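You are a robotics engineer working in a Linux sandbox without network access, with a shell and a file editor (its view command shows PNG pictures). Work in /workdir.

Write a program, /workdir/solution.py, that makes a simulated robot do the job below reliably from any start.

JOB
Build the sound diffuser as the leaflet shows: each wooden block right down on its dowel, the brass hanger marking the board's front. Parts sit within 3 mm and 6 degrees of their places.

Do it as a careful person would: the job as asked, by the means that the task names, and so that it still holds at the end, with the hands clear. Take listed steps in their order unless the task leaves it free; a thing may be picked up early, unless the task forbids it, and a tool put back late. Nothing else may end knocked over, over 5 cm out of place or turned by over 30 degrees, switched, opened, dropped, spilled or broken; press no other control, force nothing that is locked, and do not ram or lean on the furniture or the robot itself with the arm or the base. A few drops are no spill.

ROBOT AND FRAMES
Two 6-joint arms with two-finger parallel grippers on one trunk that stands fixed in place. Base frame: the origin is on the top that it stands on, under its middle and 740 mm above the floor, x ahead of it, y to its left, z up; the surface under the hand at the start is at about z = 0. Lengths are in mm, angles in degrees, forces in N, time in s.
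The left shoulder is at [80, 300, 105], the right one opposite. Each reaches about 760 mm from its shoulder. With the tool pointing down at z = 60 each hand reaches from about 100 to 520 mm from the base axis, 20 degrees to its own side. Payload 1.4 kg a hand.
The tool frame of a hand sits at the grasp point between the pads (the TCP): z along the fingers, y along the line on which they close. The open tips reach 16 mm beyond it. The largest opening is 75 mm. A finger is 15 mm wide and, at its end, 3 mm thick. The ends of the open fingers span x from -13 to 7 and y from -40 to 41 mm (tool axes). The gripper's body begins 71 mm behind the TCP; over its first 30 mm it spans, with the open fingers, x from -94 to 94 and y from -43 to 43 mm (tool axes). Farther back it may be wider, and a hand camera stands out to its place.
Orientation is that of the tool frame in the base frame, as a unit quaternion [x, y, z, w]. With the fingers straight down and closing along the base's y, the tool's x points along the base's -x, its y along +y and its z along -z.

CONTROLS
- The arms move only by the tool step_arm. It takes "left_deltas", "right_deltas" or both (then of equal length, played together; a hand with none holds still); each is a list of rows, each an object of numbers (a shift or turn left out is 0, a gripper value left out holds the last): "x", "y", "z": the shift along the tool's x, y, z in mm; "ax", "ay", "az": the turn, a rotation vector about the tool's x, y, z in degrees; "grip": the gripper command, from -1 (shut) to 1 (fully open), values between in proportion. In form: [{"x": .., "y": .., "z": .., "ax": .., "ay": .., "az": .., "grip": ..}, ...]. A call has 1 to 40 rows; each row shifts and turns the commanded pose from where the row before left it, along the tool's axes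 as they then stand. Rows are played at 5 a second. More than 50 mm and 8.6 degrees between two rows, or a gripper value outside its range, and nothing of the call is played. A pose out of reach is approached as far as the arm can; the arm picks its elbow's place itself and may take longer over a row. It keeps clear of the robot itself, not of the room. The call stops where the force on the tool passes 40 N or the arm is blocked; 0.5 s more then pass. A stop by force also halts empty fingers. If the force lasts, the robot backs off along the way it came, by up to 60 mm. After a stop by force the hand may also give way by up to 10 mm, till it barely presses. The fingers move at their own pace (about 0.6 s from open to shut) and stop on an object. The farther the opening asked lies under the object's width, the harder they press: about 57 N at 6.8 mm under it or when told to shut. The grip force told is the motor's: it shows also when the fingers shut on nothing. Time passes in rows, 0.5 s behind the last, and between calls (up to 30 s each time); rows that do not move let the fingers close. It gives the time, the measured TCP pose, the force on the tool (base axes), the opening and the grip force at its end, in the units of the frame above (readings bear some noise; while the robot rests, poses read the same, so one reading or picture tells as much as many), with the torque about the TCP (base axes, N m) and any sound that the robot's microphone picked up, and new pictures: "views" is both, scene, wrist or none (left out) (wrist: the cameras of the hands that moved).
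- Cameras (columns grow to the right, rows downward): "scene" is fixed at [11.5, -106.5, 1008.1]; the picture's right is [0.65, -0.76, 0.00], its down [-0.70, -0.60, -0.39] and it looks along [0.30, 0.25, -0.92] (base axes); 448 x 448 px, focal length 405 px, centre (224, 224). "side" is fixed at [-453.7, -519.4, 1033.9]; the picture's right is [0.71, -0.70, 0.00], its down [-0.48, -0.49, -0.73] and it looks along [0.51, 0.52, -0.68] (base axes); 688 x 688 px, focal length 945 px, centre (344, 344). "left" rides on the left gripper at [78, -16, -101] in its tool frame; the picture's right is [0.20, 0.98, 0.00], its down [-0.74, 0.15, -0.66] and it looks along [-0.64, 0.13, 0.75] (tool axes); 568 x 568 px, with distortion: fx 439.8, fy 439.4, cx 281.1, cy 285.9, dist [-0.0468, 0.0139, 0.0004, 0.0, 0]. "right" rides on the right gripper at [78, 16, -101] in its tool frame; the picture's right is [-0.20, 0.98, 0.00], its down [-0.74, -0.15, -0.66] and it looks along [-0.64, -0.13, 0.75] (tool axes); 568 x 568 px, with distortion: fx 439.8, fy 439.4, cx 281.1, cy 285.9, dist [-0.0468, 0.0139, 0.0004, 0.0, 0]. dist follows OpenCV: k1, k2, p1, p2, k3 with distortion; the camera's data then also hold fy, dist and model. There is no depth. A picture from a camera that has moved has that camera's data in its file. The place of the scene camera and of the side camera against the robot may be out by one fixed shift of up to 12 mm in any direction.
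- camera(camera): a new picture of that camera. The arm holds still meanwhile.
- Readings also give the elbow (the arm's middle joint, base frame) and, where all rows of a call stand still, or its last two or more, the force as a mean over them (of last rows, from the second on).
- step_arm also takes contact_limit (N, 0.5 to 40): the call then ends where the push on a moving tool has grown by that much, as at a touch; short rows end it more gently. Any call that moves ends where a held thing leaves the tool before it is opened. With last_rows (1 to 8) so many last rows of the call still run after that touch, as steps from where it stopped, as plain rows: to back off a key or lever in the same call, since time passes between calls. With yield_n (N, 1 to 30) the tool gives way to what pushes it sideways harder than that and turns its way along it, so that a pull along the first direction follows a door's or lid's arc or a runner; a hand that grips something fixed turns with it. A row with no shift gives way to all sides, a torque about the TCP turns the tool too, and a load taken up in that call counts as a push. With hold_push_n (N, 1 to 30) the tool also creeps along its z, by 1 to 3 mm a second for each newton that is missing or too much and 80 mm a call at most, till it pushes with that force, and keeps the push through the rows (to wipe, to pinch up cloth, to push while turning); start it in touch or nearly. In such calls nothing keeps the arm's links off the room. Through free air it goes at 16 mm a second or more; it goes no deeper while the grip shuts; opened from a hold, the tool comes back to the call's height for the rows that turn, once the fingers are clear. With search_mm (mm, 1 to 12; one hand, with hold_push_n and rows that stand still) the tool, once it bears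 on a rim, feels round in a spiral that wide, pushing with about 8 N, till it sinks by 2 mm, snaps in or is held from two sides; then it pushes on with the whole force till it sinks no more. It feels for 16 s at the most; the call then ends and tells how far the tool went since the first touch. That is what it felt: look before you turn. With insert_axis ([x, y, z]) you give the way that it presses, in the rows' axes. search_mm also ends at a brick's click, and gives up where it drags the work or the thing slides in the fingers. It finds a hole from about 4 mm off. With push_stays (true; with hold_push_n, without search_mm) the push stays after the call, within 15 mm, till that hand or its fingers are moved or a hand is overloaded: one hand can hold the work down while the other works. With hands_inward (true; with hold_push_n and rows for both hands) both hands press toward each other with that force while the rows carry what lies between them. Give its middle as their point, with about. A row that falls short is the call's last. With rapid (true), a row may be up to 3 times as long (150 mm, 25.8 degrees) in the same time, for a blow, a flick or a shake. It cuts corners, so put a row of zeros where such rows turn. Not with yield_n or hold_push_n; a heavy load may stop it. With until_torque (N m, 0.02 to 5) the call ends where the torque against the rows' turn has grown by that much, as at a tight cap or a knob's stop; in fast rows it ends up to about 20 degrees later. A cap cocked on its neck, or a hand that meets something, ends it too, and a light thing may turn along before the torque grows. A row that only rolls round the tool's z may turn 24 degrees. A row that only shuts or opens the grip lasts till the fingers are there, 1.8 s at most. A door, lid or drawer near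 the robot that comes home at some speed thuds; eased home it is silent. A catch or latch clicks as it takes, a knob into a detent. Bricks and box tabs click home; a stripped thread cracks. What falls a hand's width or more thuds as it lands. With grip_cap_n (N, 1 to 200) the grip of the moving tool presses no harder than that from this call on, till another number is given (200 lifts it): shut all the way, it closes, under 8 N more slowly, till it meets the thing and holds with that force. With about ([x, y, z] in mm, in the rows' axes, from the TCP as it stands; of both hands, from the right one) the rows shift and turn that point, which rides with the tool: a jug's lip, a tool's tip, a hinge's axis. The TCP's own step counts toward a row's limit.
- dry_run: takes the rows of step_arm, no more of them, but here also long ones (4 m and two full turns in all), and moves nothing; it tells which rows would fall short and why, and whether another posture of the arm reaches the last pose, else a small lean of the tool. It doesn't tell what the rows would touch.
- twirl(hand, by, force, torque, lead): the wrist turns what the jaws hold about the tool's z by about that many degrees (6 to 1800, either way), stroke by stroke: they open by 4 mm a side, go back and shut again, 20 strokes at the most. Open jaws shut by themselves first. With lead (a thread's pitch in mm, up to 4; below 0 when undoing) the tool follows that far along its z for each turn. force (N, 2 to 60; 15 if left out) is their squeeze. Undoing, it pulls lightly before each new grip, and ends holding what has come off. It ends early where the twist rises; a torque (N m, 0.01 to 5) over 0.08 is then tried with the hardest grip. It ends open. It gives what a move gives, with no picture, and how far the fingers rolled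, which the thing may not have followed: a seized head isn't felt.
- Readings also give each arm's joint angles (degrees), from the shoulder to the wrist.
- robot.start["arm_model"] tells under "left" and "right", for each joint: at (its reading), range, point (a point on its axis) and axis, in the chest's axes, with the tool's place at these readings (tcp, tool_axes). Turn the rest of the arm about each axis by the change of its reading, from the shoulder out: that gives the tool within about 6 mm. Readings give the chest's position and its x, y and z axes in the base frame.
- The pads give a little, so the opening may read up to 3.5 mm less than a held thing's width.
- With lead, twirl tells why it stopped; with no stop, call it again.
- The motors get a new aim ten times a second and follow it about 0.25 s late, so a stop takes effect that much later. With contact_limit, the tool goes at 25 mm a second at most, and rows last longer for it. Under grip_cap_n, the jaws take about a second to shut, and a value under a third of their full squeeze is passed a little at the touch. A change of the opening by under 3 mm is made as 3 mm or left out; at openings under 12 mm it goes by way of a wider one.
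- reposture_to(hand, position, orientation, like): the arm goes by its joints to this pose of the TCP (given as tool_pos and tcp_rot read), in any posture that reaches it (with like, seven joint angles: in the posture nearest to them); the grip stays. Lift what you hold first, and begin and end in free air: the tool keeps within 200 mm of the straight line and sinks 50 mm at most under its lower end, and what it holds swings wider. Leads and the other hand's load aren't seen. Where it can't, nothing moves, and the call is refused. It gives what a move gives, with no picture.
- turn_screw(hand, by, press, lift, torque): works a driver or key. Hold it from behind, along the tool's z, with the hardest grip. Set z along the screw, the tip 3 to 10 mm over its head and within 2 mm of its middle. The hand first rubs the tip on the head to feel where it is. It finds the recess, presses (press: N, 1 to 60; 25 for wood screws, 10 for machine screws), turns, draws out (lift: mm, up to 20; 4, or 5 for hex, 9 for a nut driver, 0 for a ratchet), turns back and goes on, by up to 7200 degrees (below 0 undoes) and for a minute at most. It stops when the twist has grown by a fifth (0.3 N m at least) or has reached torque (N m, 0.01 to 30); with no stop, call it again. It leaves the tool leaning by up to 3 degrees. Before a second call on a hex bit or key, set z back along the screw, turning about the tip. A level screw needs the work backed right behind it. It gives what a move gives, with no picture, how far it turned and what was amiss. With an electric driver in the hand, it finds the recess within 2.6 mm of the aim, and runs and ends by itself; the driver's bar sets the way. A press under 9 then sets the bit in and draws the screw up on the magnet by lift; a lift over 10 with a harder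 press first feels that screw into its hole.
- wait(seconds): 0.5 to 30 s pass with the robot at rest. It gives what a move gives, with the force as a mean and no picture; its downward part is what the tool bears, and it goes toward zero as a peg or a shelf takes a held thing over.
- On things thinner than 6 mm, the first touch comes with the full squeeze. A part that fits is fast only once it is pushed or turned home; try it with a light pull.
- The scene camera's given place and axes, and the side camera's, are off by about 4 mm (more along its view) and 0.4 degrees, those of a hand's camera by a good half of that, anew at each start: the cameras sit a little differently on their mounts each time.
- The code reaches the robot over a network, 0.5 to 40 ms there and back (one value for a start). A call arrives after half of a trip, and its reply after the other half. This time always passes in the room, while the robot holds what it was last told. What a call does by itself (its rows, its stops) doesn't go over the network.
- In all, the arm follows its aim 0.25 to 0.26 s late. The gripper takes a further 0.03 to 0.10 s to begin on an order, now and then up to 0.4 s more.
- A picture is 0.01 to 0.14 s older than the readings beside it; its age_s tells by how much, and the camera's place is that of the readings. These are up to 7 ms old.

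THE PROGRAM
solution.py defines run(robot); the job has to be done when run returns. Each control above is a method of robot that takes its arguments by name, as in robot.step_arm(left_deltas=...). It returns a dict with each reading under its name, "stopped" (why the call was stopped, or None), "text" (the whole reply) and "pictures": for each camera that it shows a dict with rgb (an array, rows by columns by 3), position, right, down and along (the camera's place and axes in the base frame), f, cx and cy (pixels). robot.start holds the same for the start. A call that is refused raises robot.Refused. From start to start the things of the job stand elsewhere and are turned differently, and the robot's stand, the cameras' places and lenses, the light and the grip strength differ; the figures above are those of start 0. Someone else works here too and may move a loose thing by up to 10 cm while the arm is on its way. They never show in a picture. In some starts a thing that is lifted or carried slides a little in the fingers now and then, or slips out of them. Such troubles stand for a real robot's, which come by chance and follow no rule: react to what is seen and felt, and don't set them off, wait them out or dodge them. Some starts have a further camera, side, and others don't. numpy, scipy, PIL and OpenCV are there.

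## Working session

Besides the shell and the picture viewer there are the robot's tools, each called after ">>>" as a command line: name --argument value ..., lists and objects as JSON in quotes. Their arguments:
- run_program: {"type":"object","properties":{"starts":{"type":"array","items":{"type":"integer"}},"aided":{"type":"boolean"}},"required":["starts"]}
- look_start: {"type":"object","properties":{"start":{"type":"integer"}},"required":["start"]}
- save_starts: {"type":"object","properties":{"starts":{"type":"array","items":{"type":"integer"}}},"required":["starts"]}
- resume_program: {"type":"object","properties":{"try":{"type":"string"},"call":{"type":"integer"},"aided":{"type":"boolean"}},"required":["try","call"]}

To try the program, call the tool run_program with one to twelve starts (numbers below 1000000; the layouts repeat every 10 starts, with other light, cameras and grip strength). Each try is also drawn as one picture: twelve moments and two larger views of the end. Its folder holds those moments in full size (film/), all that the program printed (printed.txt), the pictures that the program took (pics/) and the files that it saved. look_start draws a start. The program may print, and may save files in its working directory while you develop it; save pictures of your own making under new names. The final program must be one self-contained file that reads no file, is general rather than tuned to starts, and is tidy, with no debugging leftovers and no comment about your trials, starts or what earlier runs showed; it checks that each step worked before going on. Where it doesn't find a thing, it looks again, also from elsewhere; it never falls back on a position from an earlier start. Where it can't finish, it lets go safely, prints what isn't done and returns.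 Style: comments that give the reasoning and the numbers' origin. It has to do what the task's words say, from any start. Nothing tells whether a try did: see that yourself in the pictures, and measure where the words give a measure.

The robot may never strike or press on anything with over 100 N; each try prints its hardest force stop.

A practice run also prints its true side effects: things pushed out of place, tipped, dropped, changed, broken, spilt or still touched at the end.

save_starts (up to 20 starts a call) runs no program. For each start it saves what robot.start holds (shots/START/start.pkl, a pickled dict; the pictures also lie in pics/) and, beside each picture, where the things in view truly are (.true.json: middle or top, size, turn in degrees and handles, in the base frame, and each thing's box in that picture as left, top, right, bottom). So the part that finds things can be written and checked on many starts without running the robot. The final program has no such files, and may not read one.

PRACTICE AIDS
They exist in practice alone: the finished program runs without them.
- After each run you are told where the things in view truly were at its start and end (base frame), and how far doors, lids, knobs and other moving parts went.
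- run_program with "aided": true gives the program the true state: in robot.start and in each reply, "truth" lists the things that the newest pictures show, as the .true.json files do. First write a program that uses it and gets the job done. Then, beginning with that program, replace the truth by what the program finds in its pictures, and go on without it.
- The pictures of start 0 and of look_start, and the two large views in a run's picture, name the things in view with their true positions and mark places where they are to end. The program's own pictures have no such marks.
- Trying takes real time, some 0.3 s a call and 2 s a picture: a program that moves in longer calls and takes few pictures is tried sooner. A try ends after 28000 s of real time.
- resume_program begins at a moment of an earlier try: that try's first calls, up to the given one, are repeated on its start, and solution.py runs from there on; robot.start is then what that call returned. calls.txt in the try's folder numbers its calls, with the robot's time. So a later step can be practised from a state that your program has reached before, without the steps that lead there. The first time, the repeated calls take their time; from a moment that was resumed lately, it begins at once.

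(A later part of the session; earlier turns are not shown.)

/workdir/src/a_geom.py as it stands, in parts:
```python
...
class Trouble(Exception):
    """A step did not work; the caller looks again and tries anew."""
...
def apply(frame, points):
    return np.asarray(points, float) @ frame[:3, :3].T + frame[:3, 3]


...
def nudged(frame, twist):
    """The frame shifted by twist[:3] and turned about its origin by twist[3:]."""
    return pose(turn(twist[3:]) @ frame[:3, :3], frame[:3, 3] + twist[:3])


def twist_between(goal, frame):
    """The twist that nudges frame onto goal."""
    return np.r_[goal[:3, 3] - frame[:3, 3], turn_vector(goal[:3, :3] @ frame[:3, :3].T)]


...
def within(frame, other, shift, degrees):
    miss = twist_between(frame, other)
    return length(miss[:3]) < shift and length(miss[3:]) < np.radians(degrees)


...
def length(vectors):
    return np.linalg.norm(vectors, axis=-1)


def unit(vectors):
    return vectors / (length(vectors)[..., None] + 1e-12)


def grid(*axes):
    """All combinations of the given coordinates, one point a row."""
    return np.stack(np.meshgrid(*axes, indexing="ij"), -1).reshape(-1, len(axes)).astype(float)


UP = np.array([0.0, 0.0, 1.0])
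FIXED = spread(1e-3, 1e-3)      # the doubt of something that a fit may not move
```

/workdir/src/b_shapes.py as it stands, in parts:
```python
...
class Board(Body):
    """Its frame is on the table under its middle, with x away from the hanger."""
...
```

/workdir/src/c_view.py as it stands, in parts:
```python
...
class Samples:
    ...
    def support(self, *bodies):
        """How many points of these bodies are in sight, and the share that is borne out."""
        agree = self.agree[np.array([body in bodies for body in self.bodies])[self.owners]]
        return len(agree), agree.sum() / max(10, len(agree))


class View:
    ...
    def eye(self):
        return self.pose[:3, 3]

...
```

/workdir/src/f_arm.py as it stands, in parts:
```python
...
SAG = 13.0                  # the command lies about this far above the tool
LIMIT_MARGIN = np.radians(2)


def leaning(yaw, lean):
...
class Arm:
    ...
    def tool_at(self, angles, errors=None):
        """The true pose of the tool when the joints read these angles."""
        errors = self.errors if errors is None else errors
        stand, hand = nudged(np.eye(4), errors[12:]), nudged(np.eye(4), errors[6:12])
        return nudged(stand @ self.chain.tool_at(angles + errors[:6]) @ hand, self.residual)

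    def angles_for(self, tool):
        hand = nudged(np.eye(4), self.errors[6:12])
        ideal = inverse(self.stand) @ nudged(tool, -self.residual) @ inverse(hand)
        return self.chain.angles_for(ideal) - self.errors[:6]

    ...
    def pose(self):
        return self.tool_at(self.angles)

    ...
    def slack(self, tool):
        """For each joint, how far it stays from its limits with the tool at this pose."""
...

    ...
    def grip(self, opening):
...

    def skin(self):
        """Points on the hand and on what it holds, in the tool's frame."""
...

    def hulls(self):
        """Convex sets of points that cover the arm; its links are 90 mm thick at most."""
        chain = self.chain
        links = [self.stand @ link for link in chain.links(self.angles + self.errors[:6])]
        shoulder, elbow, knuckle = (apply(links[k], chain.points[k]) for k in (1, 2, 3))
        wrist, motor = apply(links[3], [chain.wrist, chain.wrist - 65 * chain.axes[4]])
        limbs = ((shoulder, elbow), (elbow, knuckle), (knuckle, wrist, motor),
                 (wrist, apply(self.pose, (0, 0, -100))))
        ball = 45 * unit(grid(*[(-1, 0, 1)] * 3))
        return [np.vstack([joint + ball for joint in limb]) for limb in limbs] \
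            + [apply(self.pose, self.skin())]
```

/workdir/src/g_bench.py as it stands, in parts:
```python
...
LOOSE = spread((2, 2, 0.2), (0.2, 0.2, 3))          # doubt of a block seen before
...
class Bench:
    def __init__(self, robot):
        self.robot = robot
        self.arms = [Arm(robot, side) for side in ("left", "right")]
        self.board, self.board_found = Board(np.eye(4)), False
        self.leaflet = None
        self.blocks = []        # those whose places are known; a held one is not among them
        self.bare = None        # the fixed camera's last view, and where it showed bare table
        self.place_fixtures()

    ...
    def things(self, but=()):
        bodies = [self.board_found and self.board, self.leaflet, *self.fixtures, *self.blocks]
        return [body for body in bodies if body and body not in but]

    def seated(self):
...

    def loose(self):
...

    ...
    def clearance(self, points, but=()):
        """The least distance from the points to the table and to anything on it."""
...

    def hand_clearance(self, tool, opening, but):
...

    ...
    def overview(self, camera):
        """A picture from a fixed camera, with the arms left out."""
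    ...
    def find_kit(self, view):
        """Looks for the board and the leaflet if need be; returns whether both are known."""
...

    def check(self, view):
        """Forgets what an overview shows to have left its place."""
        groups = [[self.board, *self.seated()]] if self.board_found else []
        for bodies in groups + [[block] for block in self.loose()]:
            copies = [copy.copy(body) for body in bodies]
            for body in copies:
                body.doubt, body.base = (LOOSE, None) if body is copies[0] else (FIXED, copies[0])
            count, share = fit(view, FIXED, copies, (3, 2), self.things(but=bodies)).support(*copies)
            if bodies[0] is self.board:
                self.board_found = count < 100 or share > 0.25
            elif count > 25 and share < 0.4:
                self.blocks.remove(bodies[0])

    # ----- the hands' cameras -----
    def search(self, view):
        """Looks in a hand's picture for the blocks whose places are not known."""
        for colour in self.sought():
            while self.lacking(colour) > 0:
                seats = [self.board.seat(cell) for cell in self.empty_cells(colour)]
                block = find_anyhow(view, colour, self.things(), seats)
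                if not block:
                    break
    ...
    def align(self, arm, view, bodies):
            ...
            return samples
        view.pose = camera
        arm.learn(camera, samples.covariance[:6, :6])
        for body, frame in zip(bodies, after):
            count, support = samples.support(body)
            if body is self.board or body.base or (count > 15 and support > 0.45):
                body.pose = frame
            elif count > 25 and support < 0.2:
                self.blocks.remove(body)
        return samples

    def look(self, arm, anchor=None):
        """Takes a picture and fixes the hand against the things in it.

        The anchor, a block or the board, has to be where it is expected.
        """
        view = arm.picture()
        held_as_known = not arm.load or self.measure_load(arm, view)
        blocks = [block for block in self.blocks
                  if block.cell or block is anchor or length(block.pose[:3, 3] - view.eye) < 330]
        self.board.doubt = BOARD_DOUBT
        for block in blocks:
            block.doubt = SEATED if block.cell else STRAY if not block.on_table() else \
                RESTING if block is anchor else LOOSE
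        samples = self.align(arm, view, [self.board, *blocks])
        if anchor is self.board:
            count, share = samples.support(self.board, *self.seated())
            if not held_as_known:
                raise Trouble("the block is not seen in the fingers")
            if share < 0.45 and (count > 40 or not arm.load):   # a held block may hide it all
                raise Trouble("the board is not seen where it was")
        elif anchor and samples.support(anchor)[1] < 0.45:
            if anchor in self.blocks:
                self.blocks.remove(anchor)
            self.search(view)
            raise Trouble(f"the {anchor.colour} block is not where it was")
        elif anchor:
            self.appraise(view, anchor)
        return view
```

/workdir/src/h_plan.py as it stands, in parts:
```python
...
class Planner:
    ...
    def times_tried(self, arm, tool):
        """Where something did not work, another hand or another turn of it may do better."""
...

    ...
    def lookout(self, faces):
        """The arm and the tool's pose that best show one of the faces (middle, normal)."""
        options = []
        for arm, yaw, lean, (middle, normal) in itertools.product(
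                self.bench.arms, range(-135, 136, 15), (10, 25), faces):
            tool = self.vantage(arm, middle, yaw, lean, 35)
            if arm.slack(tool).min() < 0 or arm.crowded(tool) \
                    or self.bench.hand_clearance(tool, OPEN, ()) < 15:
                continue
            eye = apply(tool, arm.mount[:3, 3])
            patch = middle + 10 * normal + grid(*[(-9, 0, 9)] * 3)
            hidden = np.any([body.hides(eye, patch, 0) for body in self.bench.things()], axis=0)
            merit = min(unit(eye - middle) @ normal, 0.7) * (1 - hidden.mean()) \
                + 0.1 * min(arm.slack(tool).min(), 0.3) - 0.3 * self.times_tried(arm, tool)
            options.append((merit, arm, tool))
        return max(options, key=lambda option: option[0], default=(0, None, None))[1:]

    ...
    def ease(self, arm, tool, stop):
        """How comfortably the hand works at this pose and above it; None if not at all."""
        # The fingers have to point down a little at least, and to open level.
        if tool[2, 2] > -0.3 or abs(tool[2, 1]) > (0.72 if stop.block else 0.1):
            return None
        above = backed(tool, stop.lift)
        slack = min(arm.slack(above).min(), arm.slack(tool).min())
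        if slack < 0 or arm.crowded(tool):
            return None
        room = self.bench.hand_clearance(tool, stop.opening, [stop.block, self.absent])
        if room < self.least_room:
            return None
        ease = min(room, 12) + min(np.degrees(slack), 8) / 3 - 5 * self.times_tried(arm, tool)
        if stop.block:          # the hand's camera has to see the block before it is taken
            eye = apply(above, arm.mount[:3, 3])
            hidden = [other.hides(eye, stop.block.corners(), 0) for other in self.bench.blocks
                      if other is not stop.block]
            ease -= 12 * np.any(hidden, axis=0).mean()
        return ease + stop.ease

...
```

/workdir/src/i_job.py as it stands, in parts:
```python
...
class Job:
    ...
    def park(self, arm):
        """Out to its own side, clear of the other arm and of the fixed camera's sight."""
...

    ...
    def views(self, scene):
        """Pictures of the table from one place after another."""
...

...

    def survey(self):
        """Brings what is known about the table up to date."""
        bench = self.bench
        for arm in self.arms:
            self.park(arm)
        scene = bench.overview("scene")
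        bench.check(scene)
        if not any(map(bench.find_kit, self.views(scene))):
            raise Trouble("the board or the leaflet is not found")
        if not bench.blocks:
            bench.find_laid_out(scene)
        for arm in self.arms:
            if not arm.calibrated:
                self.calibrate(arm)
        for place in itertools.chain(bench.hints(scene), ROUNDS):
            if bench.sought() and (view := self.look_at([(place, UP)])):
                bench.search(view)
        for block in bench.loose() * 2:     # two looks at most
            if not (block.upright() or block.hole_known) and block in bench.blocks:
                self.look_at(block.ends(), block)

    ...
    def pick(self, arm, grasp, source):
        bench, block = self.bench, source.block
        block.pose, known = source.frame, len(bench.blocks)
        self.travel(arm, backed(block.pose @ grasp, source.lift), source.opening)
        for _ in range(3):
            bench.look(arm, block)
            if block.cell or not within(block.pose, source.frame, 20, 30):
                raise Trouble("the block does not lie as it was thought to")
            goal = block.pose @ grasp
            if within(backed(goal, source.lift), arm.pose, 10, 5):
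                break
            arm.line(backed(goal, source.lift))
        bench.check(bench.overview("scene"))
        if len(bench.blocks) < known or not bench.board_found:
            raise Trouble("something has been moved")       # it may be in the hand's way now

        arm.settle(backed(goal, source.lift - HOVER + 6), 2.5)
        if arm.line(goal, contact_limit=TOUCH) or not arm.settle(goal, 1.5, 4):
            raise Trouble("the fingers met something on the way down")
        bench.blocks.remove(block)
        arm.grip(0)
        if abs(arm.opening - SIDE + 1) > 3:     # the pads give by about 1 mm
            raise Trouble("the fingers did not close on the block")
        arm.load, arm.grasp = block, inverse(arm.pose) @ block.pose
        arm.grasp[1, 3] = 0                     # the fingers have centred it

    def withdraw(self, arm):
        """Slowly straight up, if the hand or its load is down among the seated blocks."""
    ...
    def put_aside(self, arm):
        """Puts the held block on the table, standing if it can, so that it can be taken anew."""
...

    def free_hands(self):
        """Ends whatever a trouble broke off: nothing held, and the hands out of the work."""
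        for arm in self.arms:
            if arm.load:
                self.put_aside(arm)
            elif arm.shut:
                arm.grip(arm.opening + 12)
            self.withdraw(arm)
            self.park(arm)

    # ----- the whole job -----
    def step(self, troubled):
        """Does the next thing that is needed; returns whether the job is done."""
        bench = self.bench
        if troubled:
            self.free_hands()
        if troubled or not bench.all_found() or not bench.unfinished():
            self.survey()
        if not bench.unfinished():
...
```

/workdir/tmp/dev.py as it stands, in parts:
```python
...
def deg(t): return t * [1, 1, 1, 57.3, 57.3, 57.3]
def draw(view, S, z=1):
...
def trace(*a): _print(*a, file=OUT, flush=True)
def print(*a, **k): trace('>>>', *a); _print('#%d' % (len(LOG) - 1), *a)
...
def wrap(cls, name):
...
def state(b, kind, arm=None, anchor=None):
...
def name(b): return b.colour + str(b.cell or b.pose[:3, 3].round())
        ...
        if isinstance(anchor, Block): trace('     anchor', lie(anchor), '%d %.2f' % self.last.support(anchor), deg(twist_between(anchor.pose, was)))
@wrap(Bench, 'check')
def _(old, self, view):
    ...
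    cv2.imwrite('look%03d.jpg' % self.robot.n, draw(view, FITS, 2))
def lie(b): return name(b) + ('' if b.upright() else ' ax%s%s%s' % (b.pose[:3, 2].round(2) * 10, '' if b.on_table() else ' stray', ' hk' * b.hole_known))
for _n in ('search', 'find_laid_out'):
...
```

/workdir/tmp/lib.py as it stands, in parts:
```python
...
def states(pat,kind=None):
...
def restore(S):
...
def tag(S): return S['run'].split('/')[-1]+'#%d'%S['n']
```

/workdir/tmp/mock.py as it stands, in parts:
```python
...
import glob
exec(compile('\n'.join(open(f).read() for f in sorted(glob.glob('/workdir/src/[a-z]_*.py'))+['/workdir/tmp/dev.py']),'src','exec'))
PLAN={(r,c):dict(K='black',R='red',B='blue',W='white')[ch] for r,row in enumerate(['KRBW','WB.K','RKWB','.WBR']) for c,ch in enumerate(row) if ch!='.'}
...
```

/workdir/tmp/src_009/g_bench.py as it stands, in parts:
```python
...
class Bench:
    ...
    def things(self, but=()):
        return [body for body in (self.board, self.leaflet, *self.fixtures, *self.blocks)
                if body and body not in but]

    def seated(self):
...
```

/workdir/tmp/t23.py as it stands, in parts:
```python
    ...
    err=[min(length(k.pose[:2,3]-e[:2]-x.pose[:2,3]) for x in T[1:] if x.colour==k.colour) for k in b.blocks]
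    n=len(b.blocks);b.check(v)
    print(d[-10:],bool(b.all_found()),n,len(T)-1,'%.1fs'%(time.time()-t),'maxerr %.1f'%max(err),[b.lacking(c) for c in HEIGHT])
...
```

View /workdir/tmp/a.png

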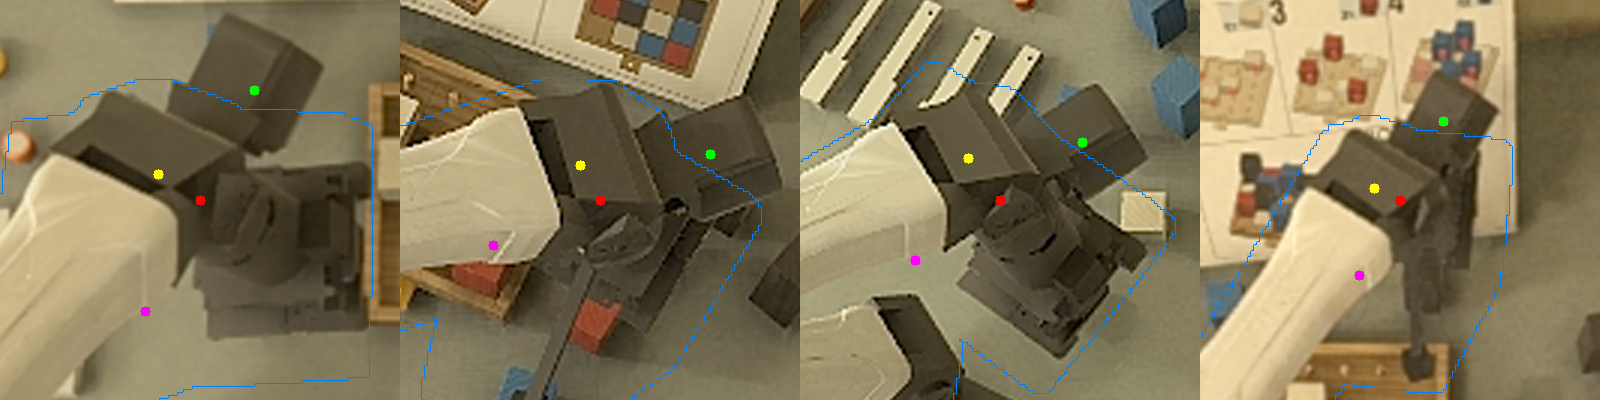

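```bash
cd /workdir && python3 - <<'EOF'
s=open('src/f_arm.py').read()
old=s[s.index('    def hulls(self):'):]
new='''    def joints(self, angles):
        """Shoulder, elbow, knuckle, wrist, and the motor that juts out 70 mm ahead of it."""
        chain = self.chain
        links = [self.stand @ link for link in chain.links(angles + self.errors[:6])]
        return np.vstack([*(apply(links[k], chain.points[k]) for k in (1, 2, 3)),
                          apply(links[3], [chain.wrist, chain.wrist + 70 * chain.axes[4]])])

    def hulls(self):
        """Convex sets of points that cover the arm."""
        shoulder, elbow, knuckle, wrist, motor = self.joints(self.angles)
        limbs = ((shoulder, elbow), (elbow, knuckle), (knuckle, wrist, motor))
        ball = LINK_RADIUS * unit(grid(*[(-1, 0, 1)] * 3))
        return [np.vstack([joint + ball for joint in limb]) for limb in limbs] \\
            + [apply(self.pose, self.skin())]
'''
s=s.replace(old,new)
s=s.replace('''LIMIT_MARGIN = np.radians(2)
''','''LIMIT_MARGIN = np.radians(2)
LINK_RADIUS = 47.0          # covers the links and their motors in the fixed camera's pictures
''')
s=s.replace('''        stand, hand = nudged(np.eye(4), errors[12:]), nudged(np.eye(4), errors[6:12])
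''','''        hand, stand = nudged(np.eye(4), errors[6:12]), nudged(np.eye(4), errors[12:])
''')
open('src/f_arm.py','w').write(s)

s=open('src/g_bench.py').read()
old=s[s.index('    def check(self, view):'):s.index("    # ----- the hands' cameras -----")]
new='''    def moved(self, view):
        """The things that an overview shows to have left their places.

        Where they have not, 0.65 or more of their edges are seen as a rule.
        """
        gone = []
        groups = [[self.board, *self.seated()]] if self.board_found else []
        for bodies in groups + [[block] for block in self.loose()]:
            copies = [copy.copy(body) for body in bodies]
            for body in copies:
                body.doubt, body.base = (LOOSE, None) if body is copies[0] else (FIXED, copies[0])
            count, share = fit(view, FIXED, copies, (3, 2), self.things(but=bodies)).support(*copies)
            if bodies[0] is not self.board:
                left = count > 25 and share < 0.4
            else:
                left = count > 100 and share < 0.5 \\
                    or count > 500 and not within(copies[0].pose, self.board.pose, 3.5, 2)
            if left:
                gone.append(bodies[0])
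        return gone

    def forget(self, bodies):
        self.blocks = [block for block in self.blocks if block not in bodies]
        self.board_found = self.board_found and self.board not in bodies

'''
s=s.replace(old,new)
s=s.replace('''        bodies = [self.board_found and self.board, self.leaflet, *self.fixtures, *self.blocks]
        return [body for body in bodies if body and body not in but]
''','''        return [body for body in (self.board, self.leaflet, *self.fixtures, *self.blocks)
                if body and body not in but]
''')
s=s.replace('''            if anchor in self.blocks:
                self.blocks.remove(anchor)
''','''            self.forget([anchor])
''')
s=s.replace('''                self.blocks.remove(body)
''','''                self.forget([body])
''')
s=s.replace('''        self.board, self.board_found = Board(np.eye(4)), False
''','''        # Till it is found, the board is kept out of sight, under the table.
        self.board, self.board_found = Board(pose(position=-1000 * UP)), False
''')
open('src/g_bench.py','w').write(s)

s=open('src/h_plan.py').read()
s=s.replace('''        room = self.bench.hand_clearance(tool, stop.opening, [stop.block, self.absent])
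''','''        room = min(self.bench.hand_clearance(tool, stop.opening, [stop.block, self.absent]),
                   self.bench.clearance(arm.joints(arm.angles_for(tool))[2:]) - LINK_RADIUS)
''')
s=s.replace("self.bench.arms, range(-135, 136, 15), (10, 25), faces):","self.bench.arms, range(-180, 180, 15), (10, 25), faces):")
s=s.replace('''                + 0.1 * min(arm.slack(tool).min(), 0.3) - 0.3 * self.times_tried(arm, tool)
''','''                - 0.04 * length(arm.angles_for(tool)[4:]) - 0.3 * self.times_tried(arm, tool)
''')
s=s.replace('''            merit = min(unit(eye - middle) @ normal, 0.7)''','''            # A face is best seen within 45 degrees of head-on, and with the wrist straight.
            merit = min(unit(eye - middle) @ normal, 0.7)''')
open('src/h_plan.py','w').write(s)

s=open('src/i_job.py').read()
old=s[s.index('    def survey(self):'):s.index('        if not bench.blocks:')]
new='''    def overlook(self):
        """Parks the arms and checks the table in the fixed camera's view, which it returns."""
        for arm in self.arms:
            self.park(arm)
        scene = self.bench.overview("scene")
        self.bench.forget(self.bench.moved(scene))
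        self.bench.find_kit(scene)
        return scene

    def survey(self):
        """Brings what is known about the table up to date."""
        bench, scene = self.bench, self.overlook()
        if not any(map(bench.find_kit, self.views(scene))):
            raise Trouble("the board or the leaflet is not found")
'''
s=s.replace(old,new)
s=s.replace('''        block.pose, known = source.frame, len(bench.blocks)
''','''        block.pose, known = source.frame, len(bench.blocks)
''')
s=s.replace('''        bench.check(bench.overview("scene"))
        if len(bench.blocks) < known or not bench.board_found:
''','''        if len(bench.blocks) < known or bench.moved(bench.overview("scene")):
''')
s=s.replace("        bench.blocks.remove(block)\n","        bench.forget([block])\n")
old=s[s.index('    def free_hands(self):'):s.index('    # ----- the whole job')]
new='''    def free_hands(self):
        """Ends whatever a trouble broke off: nothing held, and the hands out of the work."""
        for arm in self.arms:
            if arm.shut and not arm.load:
                arm.grip(arm.opening + 12)
            self.withdraw(arm)
            if arm.load:
                self.overlook()
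                self.put_aside(arm)
            self.park(arm)

'''
s=s.replace(old,new)
open('src/i_job.py','w').write(s)

s=open('tmp/dev.py').read()
old=s[s.index("@wrap(Bench, 'check')"):s.index("def lie(b)")]
new='''@wrap(Bench, 'moved')
def _(old, self, view):
    state(self, 'check'); FITS.clear(); gone = old(self, view); B = [s for s in FITS if isinstance(s.bodies[0], Board)]
    trace('  #%d check' % self.robot.n, ' '.join('%s%d/%.2f' % (getattr(s.bodies[0], 'colour', 'B__')[2], *s.support(*s.bodies)) for s in FITS), *[deg(twist_between(s.bodies[0].pose, self.board.pose))[[0, 1, 5]] for s in B], *['LOST ' + (name(b) if b is not self.board else 'BOARD') for b in gone])
    if gone: cv2.imwrite('look%03d.jpg' % self.robot.n, draw(view, FITS, 2))
    return gone
'''
s=s.replace(old,new)
open('tmp/dev.py','w').write(s)
s=open('tmp/t23.py').read().replace("b.check(v)","b.forget(b.moved(v))");open('tmp/t23.py','w').write(s)
EOF
cd tmp; cat > t39.py <<'EOF'
from lib import *
n=0;D=[];_f=fit
def fit(v,*a,**k):
    s=_f(v,*a,**k);F.append(s);return s
for S in states('009_start'+sys.argv[1],'check'):
    if not S['found']: continue
    F=[];b,_,_=restore(S);v=b.overview('scene');g=b.moved(v);n+=1
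    if F[0].support(*F[0].bodies)[0]>500: D.append(deg(twist_between(F[0].bodies[0].pose,b.board.pose))[[0,1,5]])
    if g: print(tag(S),[getattr(x,'colour','board') for x in g],[('%d %.2f'%s.support(*s.bodies)) for s in F if s.support(*s.bodies)[1]<.5 and s.support(*s.bodies)[0]>25])
print(n,np.percentile(np.abs(D),[50,95,100],axis=0))
EOF
export OMP_NUM_THREADS=1; (timeout 570 python3 mock.py 0 moveboard > o0.txt 2>&1 &); timeout 500 python3 t39.py '[12568]*'; sleep 150; tail -20 o0.txt | cut -c1-200
```

```text
   mock: white stand [ 342.1 -113.6   13. ]
#53 Looking again: the white block is not where it was
#108 Looking again: the board is not seen where it was
   mock: blue stand [336.4 244.6  34. ]
#171 Looking again: something has been moved
#323 Done: every block is on its dowel.
mock end 0 moveboard 0 seated 14 calls 324 136sTraceback (most recent call last):
  File "/workdir/tmp/t39.py", line 8, in <module>
    if F[0].support(*F[0].bodies)[0]>500: D.append(deg(twist_between(F[0].bodies[0].pose,b.board.pose))[[0,1,5]])
       ~^^^
IndexError: list index out of range
```

```bash
cd /workdir && ls && cat mk.sh && ls src tmp && wc -l src/*
```

```text
mk.sh
pics
runs
shots
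solution.py
src
start0
tmp
#!/bin/sh
cd /workdir; cat src/[a-z]_*.py > solution.py; for f in "$@"; do cat tmp/$f.py >> solution.py; done; python3 -c "import ast;ast.parse(open('solution.py').read())"
src:
a_geom.py
b_shapes.py
c_view.py
d_find.py
e_chain.py
f_arm.py
g_bench.py
h_plan.py
i_job.py

tmp:
__pycache__
a.png
a_geom.py
base.py
base2.py
dev.py
drop.py
drop1.py
fit0.py
fit_003_start8.pkl
fit_003b.pkl
gr.py
kin.py
lib.py
m1.py
m2.py
m3.py
m4.py
m5.py
mock
mock.py
mont.py
o0
o0.pkl
o0.txt
o1
o1.pkl
o1.txt
o2
rect.py
replay.py
scene_a.png
scene_poses.pkl
side_a.png
side_b.png
snap.py
snaps
src_008plus
src_009
t1.py
t10.py
t11.py
t12.py
t13.py
t14.py
t15.py
t16.py
t17.py
t18.py
t19.py
t2.py
t20.py
t21.py
t22.py
t23.py
t24.py
t25.py
t26.py
t27.py
t28.py
t29.py
t3.py
t30.py
t31.py
t32.py
t33.py
t34.py
t35.py
t36.py
t37.py
t38.py
t39.py
t4.py
t5.py
t6.py
t7.py
t8.py
t9.py
trk.py
  145 src/a_geom.py
  225 src/b_shapes.py
  246 src/c_view.py
  212 src/d_find.py
   61 src/e_chain.py
  246 src/f_arm.py
  306 src/g_bench.py
  244 src/h_plan.py
  308 src/i_job.py
 1993 total
```

```bash
cd /workdir && cat src/a_geom.py src/b_shapes.py
```

```text
"""Builds the sound diffuser: every block on its dowel, as the leaflet shows.

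The blocks stand 1.4 mm apart on the board, while the arms' readings are out by
millimetres and degrees.  So everything is measured by fitting the edges of known
shapes to pictures:

  1. The fixed camera finds the board, the blocks and the leaflet, whose plan is read.
  2. Each hand looks at the board; that calibrates the arm against it.
  3. The blocks go on in the leaflet's order.  Each is looked at, gripped by its top,
     measured in the fingers, lowered over its dowel, pressed home and checked.

Lengths are in mm.  The "world" is the base frame as the fixed camera sees it.
"""
import copy
import itertools
from collections import namedtuple

import cv2
import numpy as np
from scipy import linalg, ndimage
from scipy.spatial.transform import Rotation

# The kit, measured in close pictures.  The leaflet's steps go from the shortest block
# to the tallest, so the top 21 mm of a block stand free for the fingers.
HEIGHT = {"white": 26.0, "red": 47.0, "blue": 68.0, "black": 89.0}
SIDE = 35.0                 # width of every block
EASED = 1.2                 # radius of a block's edges
PITCH = 36.4                # from dowel to dowel
BOARD_OUTER, BOARD_INNER = 81.9, 73.1       # half widths, outside and inside the rim
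BOARD_FOOT, FLOOR, RIM, DOWEL_TOP = 3.5, 18.2, 23.5, 31.3       # heights over the table
DOWEL_RADIUS, DOWEL_TIP_RADIUS = 4.0, 3.0
HANGER_END, HANGER_HALF, HANGER_Z = 104.0, 13.1, 7.9
CELLS = list(itertools.product(range(4), repeat=2))     # (row from the back, column from the left)

# The leaflet, measured from two cameras.  It leans back; its "from above" panel is a
# scale drawing of the board, 76 mm up the sheet and 86 mm from the sheet's right edge.
LEAFLET_LEAN = 60.0
PANEL_HALF, PANEL_UP = 45.8, 75.8
SHEET = ((-76.0, -86.0, -40.0), (231.0, 337.0, 0.0))    # corners, from the panel's middle


class Trouble(Exception):
    """A step did not work; the caller looks again and tries anew."""


# --------------------------------------------------------------------------------------
# Poses
# --------------------------------------------------------------------------------------
def turn(vector):
    """Rotation matrix of a rotation vector in radians."""
    return cv2.Rodrigues(np.array(vector, float))[0]


def turn_vector(matrix):
    return Rotation.from_matrix(matrix).as_rotvec()


def about_y(degrees):
    return turn([0, np.radians(degrees), 0])


def about_z(degrees):
    return turn([0, 0, np.radians(degrees)])


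def pose(rotation=np.eye(3), position=(0, 0, 0)):
    frame = np.eye(4)
    frame[:3, :3], frame[:3, 3] = rotation, position
    return frame


def squared_up(matrix):
    """The rotation nearest to a matrix whose entries were rounded."""
    left, _, right = np.linalg.svd(matrix)
    return left @ right


def inverse(frame):
    return pose(frame[:3, :3].T, -frame[:3, :3].T @ frame[:3, 3])


def apply(frame, points):
    return np.asarray(points, float) @ frame[:3, :3].T + frame[:3, 3]


def shifted(frame, shift):
    return pose(frame[:3, :3], frame[:3, 3] + shift)


def raised(frame, height):
    return shifted(frame, (0, 0, height))


def nudged(frame, twist):
    """The frame shifted by twist[:3] and turned about its origin by twist[3:]."""
    return pose(turn(twist[3:]) @ frame[:3, :3], frame[:3, 3] + twist[:3])


def twist_between(goal, frame):
    """The twist that nudges frame onto goal."""
    return np.r_[goal[:3, 3] - frame[:3, 3], turn_vector(goal[:3, :3] @ frame[:3, :3].T)]


def spread(shift, degrees, axes=np.eye(3)):
    """The doubt of a pose, as the root of its twist's covariance.

    shift and degrees are standard deviations: one value, or one for each of the axes.
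    """
    return linalg.block_diag(axes * shift, axes * np.radians(degrees))


def blend(start, end, share):
    return nudged(start, share * twist_between(end, start))


def quarters(frame):
    """The frame turned about its own z by each quarter turn."""
    return [frame @ pose(about_z(90 * k)) for k in range(4)]


def within(frame, other, shift, degrees):
    miss = twist_between(frame, other)
    return length(miss[:3]) < shift and length(miss[3:]) < np.radians(degrees)


def yaw_of(frame):
    return np.degrees(np.arctan2(frame[1, 0], frame[0, 0]))


def length(vectors):
    return np.linalg.norm(vectors, axis=-1)


def unit(vectors):
    return vectors / (length(vectors)[..., None] + 1e-12)


def grid(*axes):
    """All combinations of the given coordinates, one point a row."""
    return np.stack(np.meshgrid(*axes, indexing="ij"), -1).reshape(-1, len(axes)).astype(float)


UP = np.array([0.0, 0.0, 1.0])
FIXED = spread(1e-3, 1e-3)      # the doubt of something that a fit may not move


# --------------------------------------------------------------------------------------
# Shapes.  A body has a pose, boxes (low and high corner) that hide and obstruct, and
# edges: rows of point, direction and kind (a step in colour, or a drawn line).
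# --------------------------------------------------------------------------------------
STEP, LINE = 0, 1
SAMPLE_GAP = 4.0            # between the points on an edge


def segment(start, end, kind=STEP):
    """Points along an edge, leaving out 2 mm at each end, where other edges disturb."""
    start, end = np.asarray(start, float), np.asarray(end, float)
    span, direction = length(end - start) - 4, unit(end - start)
    count = max(1, round(span / SAMPLE_GAP))
    along = 2 + (np.arange(count) + 0.5) * span / count
    return np.c_[start + along[:, None] * direction, np.tile(direction, (count, 1)),
                 np.full(count, kind)]


def box_edges(low, high, eye, radius=0.0):
    """The edges of a box that face the eye, where they appear if eased by radius."""
    corners, edges = np.array([low, high], float), []
    for k, (a, b) in itertools.product(range(3), itertools.product((0, 1), repeat=2)):
        i, j = (k + 1) % 3, (k + 2) % 3
        start, outward = corners[0].copy(), np.zeros(3)
        start[i], start[j] = corners[a, i], corners[b, j]
        outward[i], outward[j] = 2 * a - 1, 2 * b - 1
        end = start.copy()
        end[k] = corners[1, k]
        faces_seen = np.sum(outward * (eye - start) > 0)
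        if faces_seen == 0:
            continue
        crest = unit(outward)
        if faces_seen == 1:     # an outline lies where the sight line grazes the rounding
            crest = unit(np.cross(end - start, eye - start))
            crest *= np.sign(crest @ outward)
        inset = radius * (crest - outward)
        edges.append(segment(start + inset, end + inset))
    return edges


def cell_middle(cell, z=0.0):
    return np.array([(1.5 - cell[0]) * PITCH, (1.5 - cell[1]) * PITCH, z])


class Body:
    base = None             # the body that this one rides on, if any
    doubt = FIXED           # how far a fit may move it

    def __init__(self, frame, boxes=()):
        self.pose, self.boxes = frame, [np.array(box, float) for box in boxes]

    def corners(self):
        return apply(self.pose, np.vstack([grid(*box.T) for box in self.boxes]))

    def hides(self, eye, points, inset):
        """Which points lie behind this body, shrunk by inset, as seen from the eye."""
        local = inverse(self.pose)
        eye = apply(local, eye)
        rays = apply(local, points) - eye + 1e-9
        hidden = np.zeros(len(points), bool)
        for low, high in self.boxes:
            first, second = (low + inset - eye) / rays, (high - inset - eye) / rays
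            enter, leave = np.minimum(first, second).max(1), np.maximum(first, second).min(1)
            hidden |= (enter < leave) & (leave > 0) & (enter < 1 - 1.5 / length(rays))
        return hidden

    def distance(self, points):
        """From each point to the body; below zero inside it."""
        local, nearest = apply(inverse(self.pose), points), np.inf
        for low, high in self.boxes:
            beyond = np.maximum(low - local, local - high)
            gap = length(np.maximum(beyond, 0)) + np.minimum(beyond.max(-1), 0)
            nearest = np.minimum(nearest, gap)
        return nearest


class Post(Body):
    """A round part of the robot that stands on the table."""

    def __init__(self, place, radius, height):
        self.radius, self.height = radius, height
        super().__init__(pose(position=(*place, 0)))

    def distance(self, points):
        local = points - self.pose[:3, 3]
        return np.maximum(length(local[..., :2]) - self.radius, local[..., 2] - self.height)


class Block(Body):
    """Its frame is at its middle, with z along it and the hole at the low end."""

    def __init__(self, colour, frame):
        self.colour, self.height = colour, HEIGHT[colour]
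        self.half = np.array([SIDE, SIDE, self.height]) / 2
        self.cell = self.quarter = None     # where it sits on the board, and how it is turned
        self.hole_known = False             # till an end is seen, the hole may be at either
        super().__init__(frame, [(-self.half, self.half)])

    def edges(self, eye):
        return np.vstack(box_edges(-self.half, self.half, eye, EASED))

    def inside(self):
        """Points that any picture shows in the block's colour, in its own frame."""
        return grid(*[(-0.7 * half, 0, 0.7 * half) for half in self.half])

    def top(self):
        return self.corners()[:, 2].max()

    def on_table(self):
        """Whether it rests flat on the table: four corners are down."""
        return np.sort(self.corners()[:, 2])[3] < 3

    def upright(self):
        return self.on_table() and self.pose[2, 2] > 0.9

    def levelled(self):
        """The pose in which it comes to rest when it is let go on its lowest edge."""
        axis, corner = abs(self.pose[2, :3]).argmax(), min(self.corners(), key=lambda point: point[2])
        fall = turn(np.cross(self.pose[:3, axis] * np.sign(self.pose[2, axis]), UP))
        middle = corner + fall @ (self.pose[:3, 3] - corner)
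        return pose(fall @ self.pose[:3, :3], (*middle[:2], self.half[axis]))

    def ends(self):
        """The middle and the outward normal of its top and of its foot."""
        normals = [self.pose[:3, 2], -self.pose[:3, 2]]
        return [(self.pose[:3, 3] + normal * self.height / 2, normal) for normal in normals]

    def skin(self):
        """Points on its sides, in its own frame, for collision checks."""
        points = grid(*[np.linspace(-half, half, 2 + int(half / 6)) for half in self.half])
        return points[abs(points[:, :2]).max(1) == SIDE / 2]


class Board(Body):
    """Its frame is on the table under its middle, with x away from the hanger."""

    def __init__(self, frame):
        self.plan = {}      # cell: colour; cells without a dowel are left out
        out, inner = BOARD_OUTER, BOARD_INNER
        super().__init__(frame, [
            ((-out, -out, BOARD_FOOT), (out, out, FLOOR)),
            ((-out, -out, FLOOR), (-inner, out, RIM)), ((inner, -out, FLOOR), (out, out, RIM)),
            ((-out, -out, FLOOR), (out, -inner, RIM)), ((-out, inner, FLOOR), (out, out, RIM))])

    def seat(self, cell):
        """The pose of the block that sits right down in this cell."""
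        return self.pose @ pose(position=cell_middle(cell, FLOOR + HEIGHT[self.plan[cell]] / 2))

    def edges(self, eye):
        out, inner = BOARD_OUTER, BOARD_INNER
        edges = box_edges((-out, -out, BOARD_FOOT), (out, out, RIM), eye)
        for at, z, kind in ((-inner, RIM, STEP), (inner, RIM, STEP), (-PITCH, FLOOR, LINE),
                            (0, FLOOR, LINE), (PITCH, FLOOR, LINE)):
            edges += [segment((at, -inner, z), (at, inner, z), kind),
                      segment((-inner, at, z), (inner, at, z), kind)]
        hanger = [(-out, -HANGER_HALF, HANGER_Z), (-HANGER_END, -HANGER_HALF, HANGER_Z),
                  (-HANGER_END, HANGER_HALF, HANGER_Z), (-out, HANGER_HALF, HANGER_Z)]
        edges += [segment(*pair) for pair in zip(hanger, hanger[1:])]
        for cell in self.plan:
            foot, top = cell_middle(cell, FLOOR), cell_middle(cell, DOWEL_TOP)
            away = unit((foot - eye) * (1, 1, 0))
            across = np.array([-away[1], away[0], 0])
            for flank in (-DOWEL_RADIUS * across, DOWEL_RADIUS * across):
                edges.append(segment(foot + flank, top + flank - (0, 0, 1.5)))
            edges.append(np.r_[top + DOWEL_TIP_RADIUS * away, across, STEP][None])
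        return np.vstack(edges)


class Leaflet(Body):
    """Its frame is at the middle of the plan, with x up the sheet and z out of it."""
    SCALE = PANEL_HALF / BOARD_OUTER

    def __init__(self, frame):
        super().__init__(frame, [SHEET])

    def edges(self, eye):
        edges = []
        for at, half in [(at * PITCH * self.SCALE, BOARD_INNER * self.SCALE) for at in (-1, 0, 1)] \
                + [(-PANEL_HALF, PANEL_HALF), (PANEL_HALF, PANEL_HALF)]:
            edges += [segment((at, -half, 0), (at, half, 0)), segment((-half, at, 0), (half, at, 0))]
        return np.vstack(edges)


class Fingers(Body):
    """The fingers' outline in the tool frame, fitted to both hand cameras' pictures."""
    # (x, distance out from the pad, z)
    PAD_EDGE = ((4.0, 0, 15.5), (-5.0, 0, 15.2), (-17.3, 0, 1.2), (-35.0, 0, -25.1))
    BACK_EDGE = ((6.9, 2.0, 15.1), (7.9, 6.4, -14.0), (9.3, 15.5, -39.9))
    # Sections from the tip to the carriage: z, least x, most x, thickness.
    SECTIONS = ((15.5, -5, 6.5, 3), (1, -17.5, 7.5, 4.5), (-14, -28, 8, 7), (-28, -40, 9, 13),
                (-40, -52, 10, 21), (-48, -66, 11, 36), (-55, -94, 12, 46))

    def __init__(self, opening):
        self.opening = opening
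        super().__init__(np.eye(4))

    def both(self, points):
        points = np.array(points, float) + (0, self.opening / 2, 0)
        return points * (1, -1, 1), points

    def edges(self, eye):
        return np.vstack([segment(*pair) for chain in (self.PAD_EDGE, self.BACK_EDGE)
                          for points in self.both(chain) for pair in zip(points, points[1:])])

    def hulls(self):
        """Convex pieces that cover what the hand's own camera sees of the hand."""
        rings = [grid((low, high), (0, thick), (z,)) for z, low, high, thick in self.SECTIONS]
        pieces = [piece for pair in zip(rings, rings[1:-1])
                  for piece in self.both(np.vstack(pair))]
        rail = grid((-70, 14), (-90, 90), (-67, -75))
        return pieces + [rail, *self.both(grid((-30, 14), (0, 46), (-48, -70)))]

    def skin(self):
        """Points on the sides and the underside of the hand, for collision checks."""
        sections, rings = np.array(self.SECTIONS, float), []
        for z in np.linspace(15.5, -55, 17):
            low, high, thick = (np.interp(-z, -sections[:, 0], sections[:, k]) for k in (1, 2, 3))
            rings.append(grid(np.linspace(low, high, 2 + int((high - low) / 9)), (0, thick), (z,)))
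        rail = grid(np.linspace(-94, 14, 10), np.linspace(-65, 65, 11), (-58,))
        top = grid((-94, -40, 14), (-65, 0, 65), (-100,))
        camera = grid(np.linspace(30, 98, 5), np.linspace(-36, 36, 5), (-82, -125))
        wrist = grid((-40, 0, 40), (-40, 0, 40), (-125, -150, -175, -200))
        return np.vstack([*self.both(np.vstack(rings)), rail, top, camera, wrist])
```

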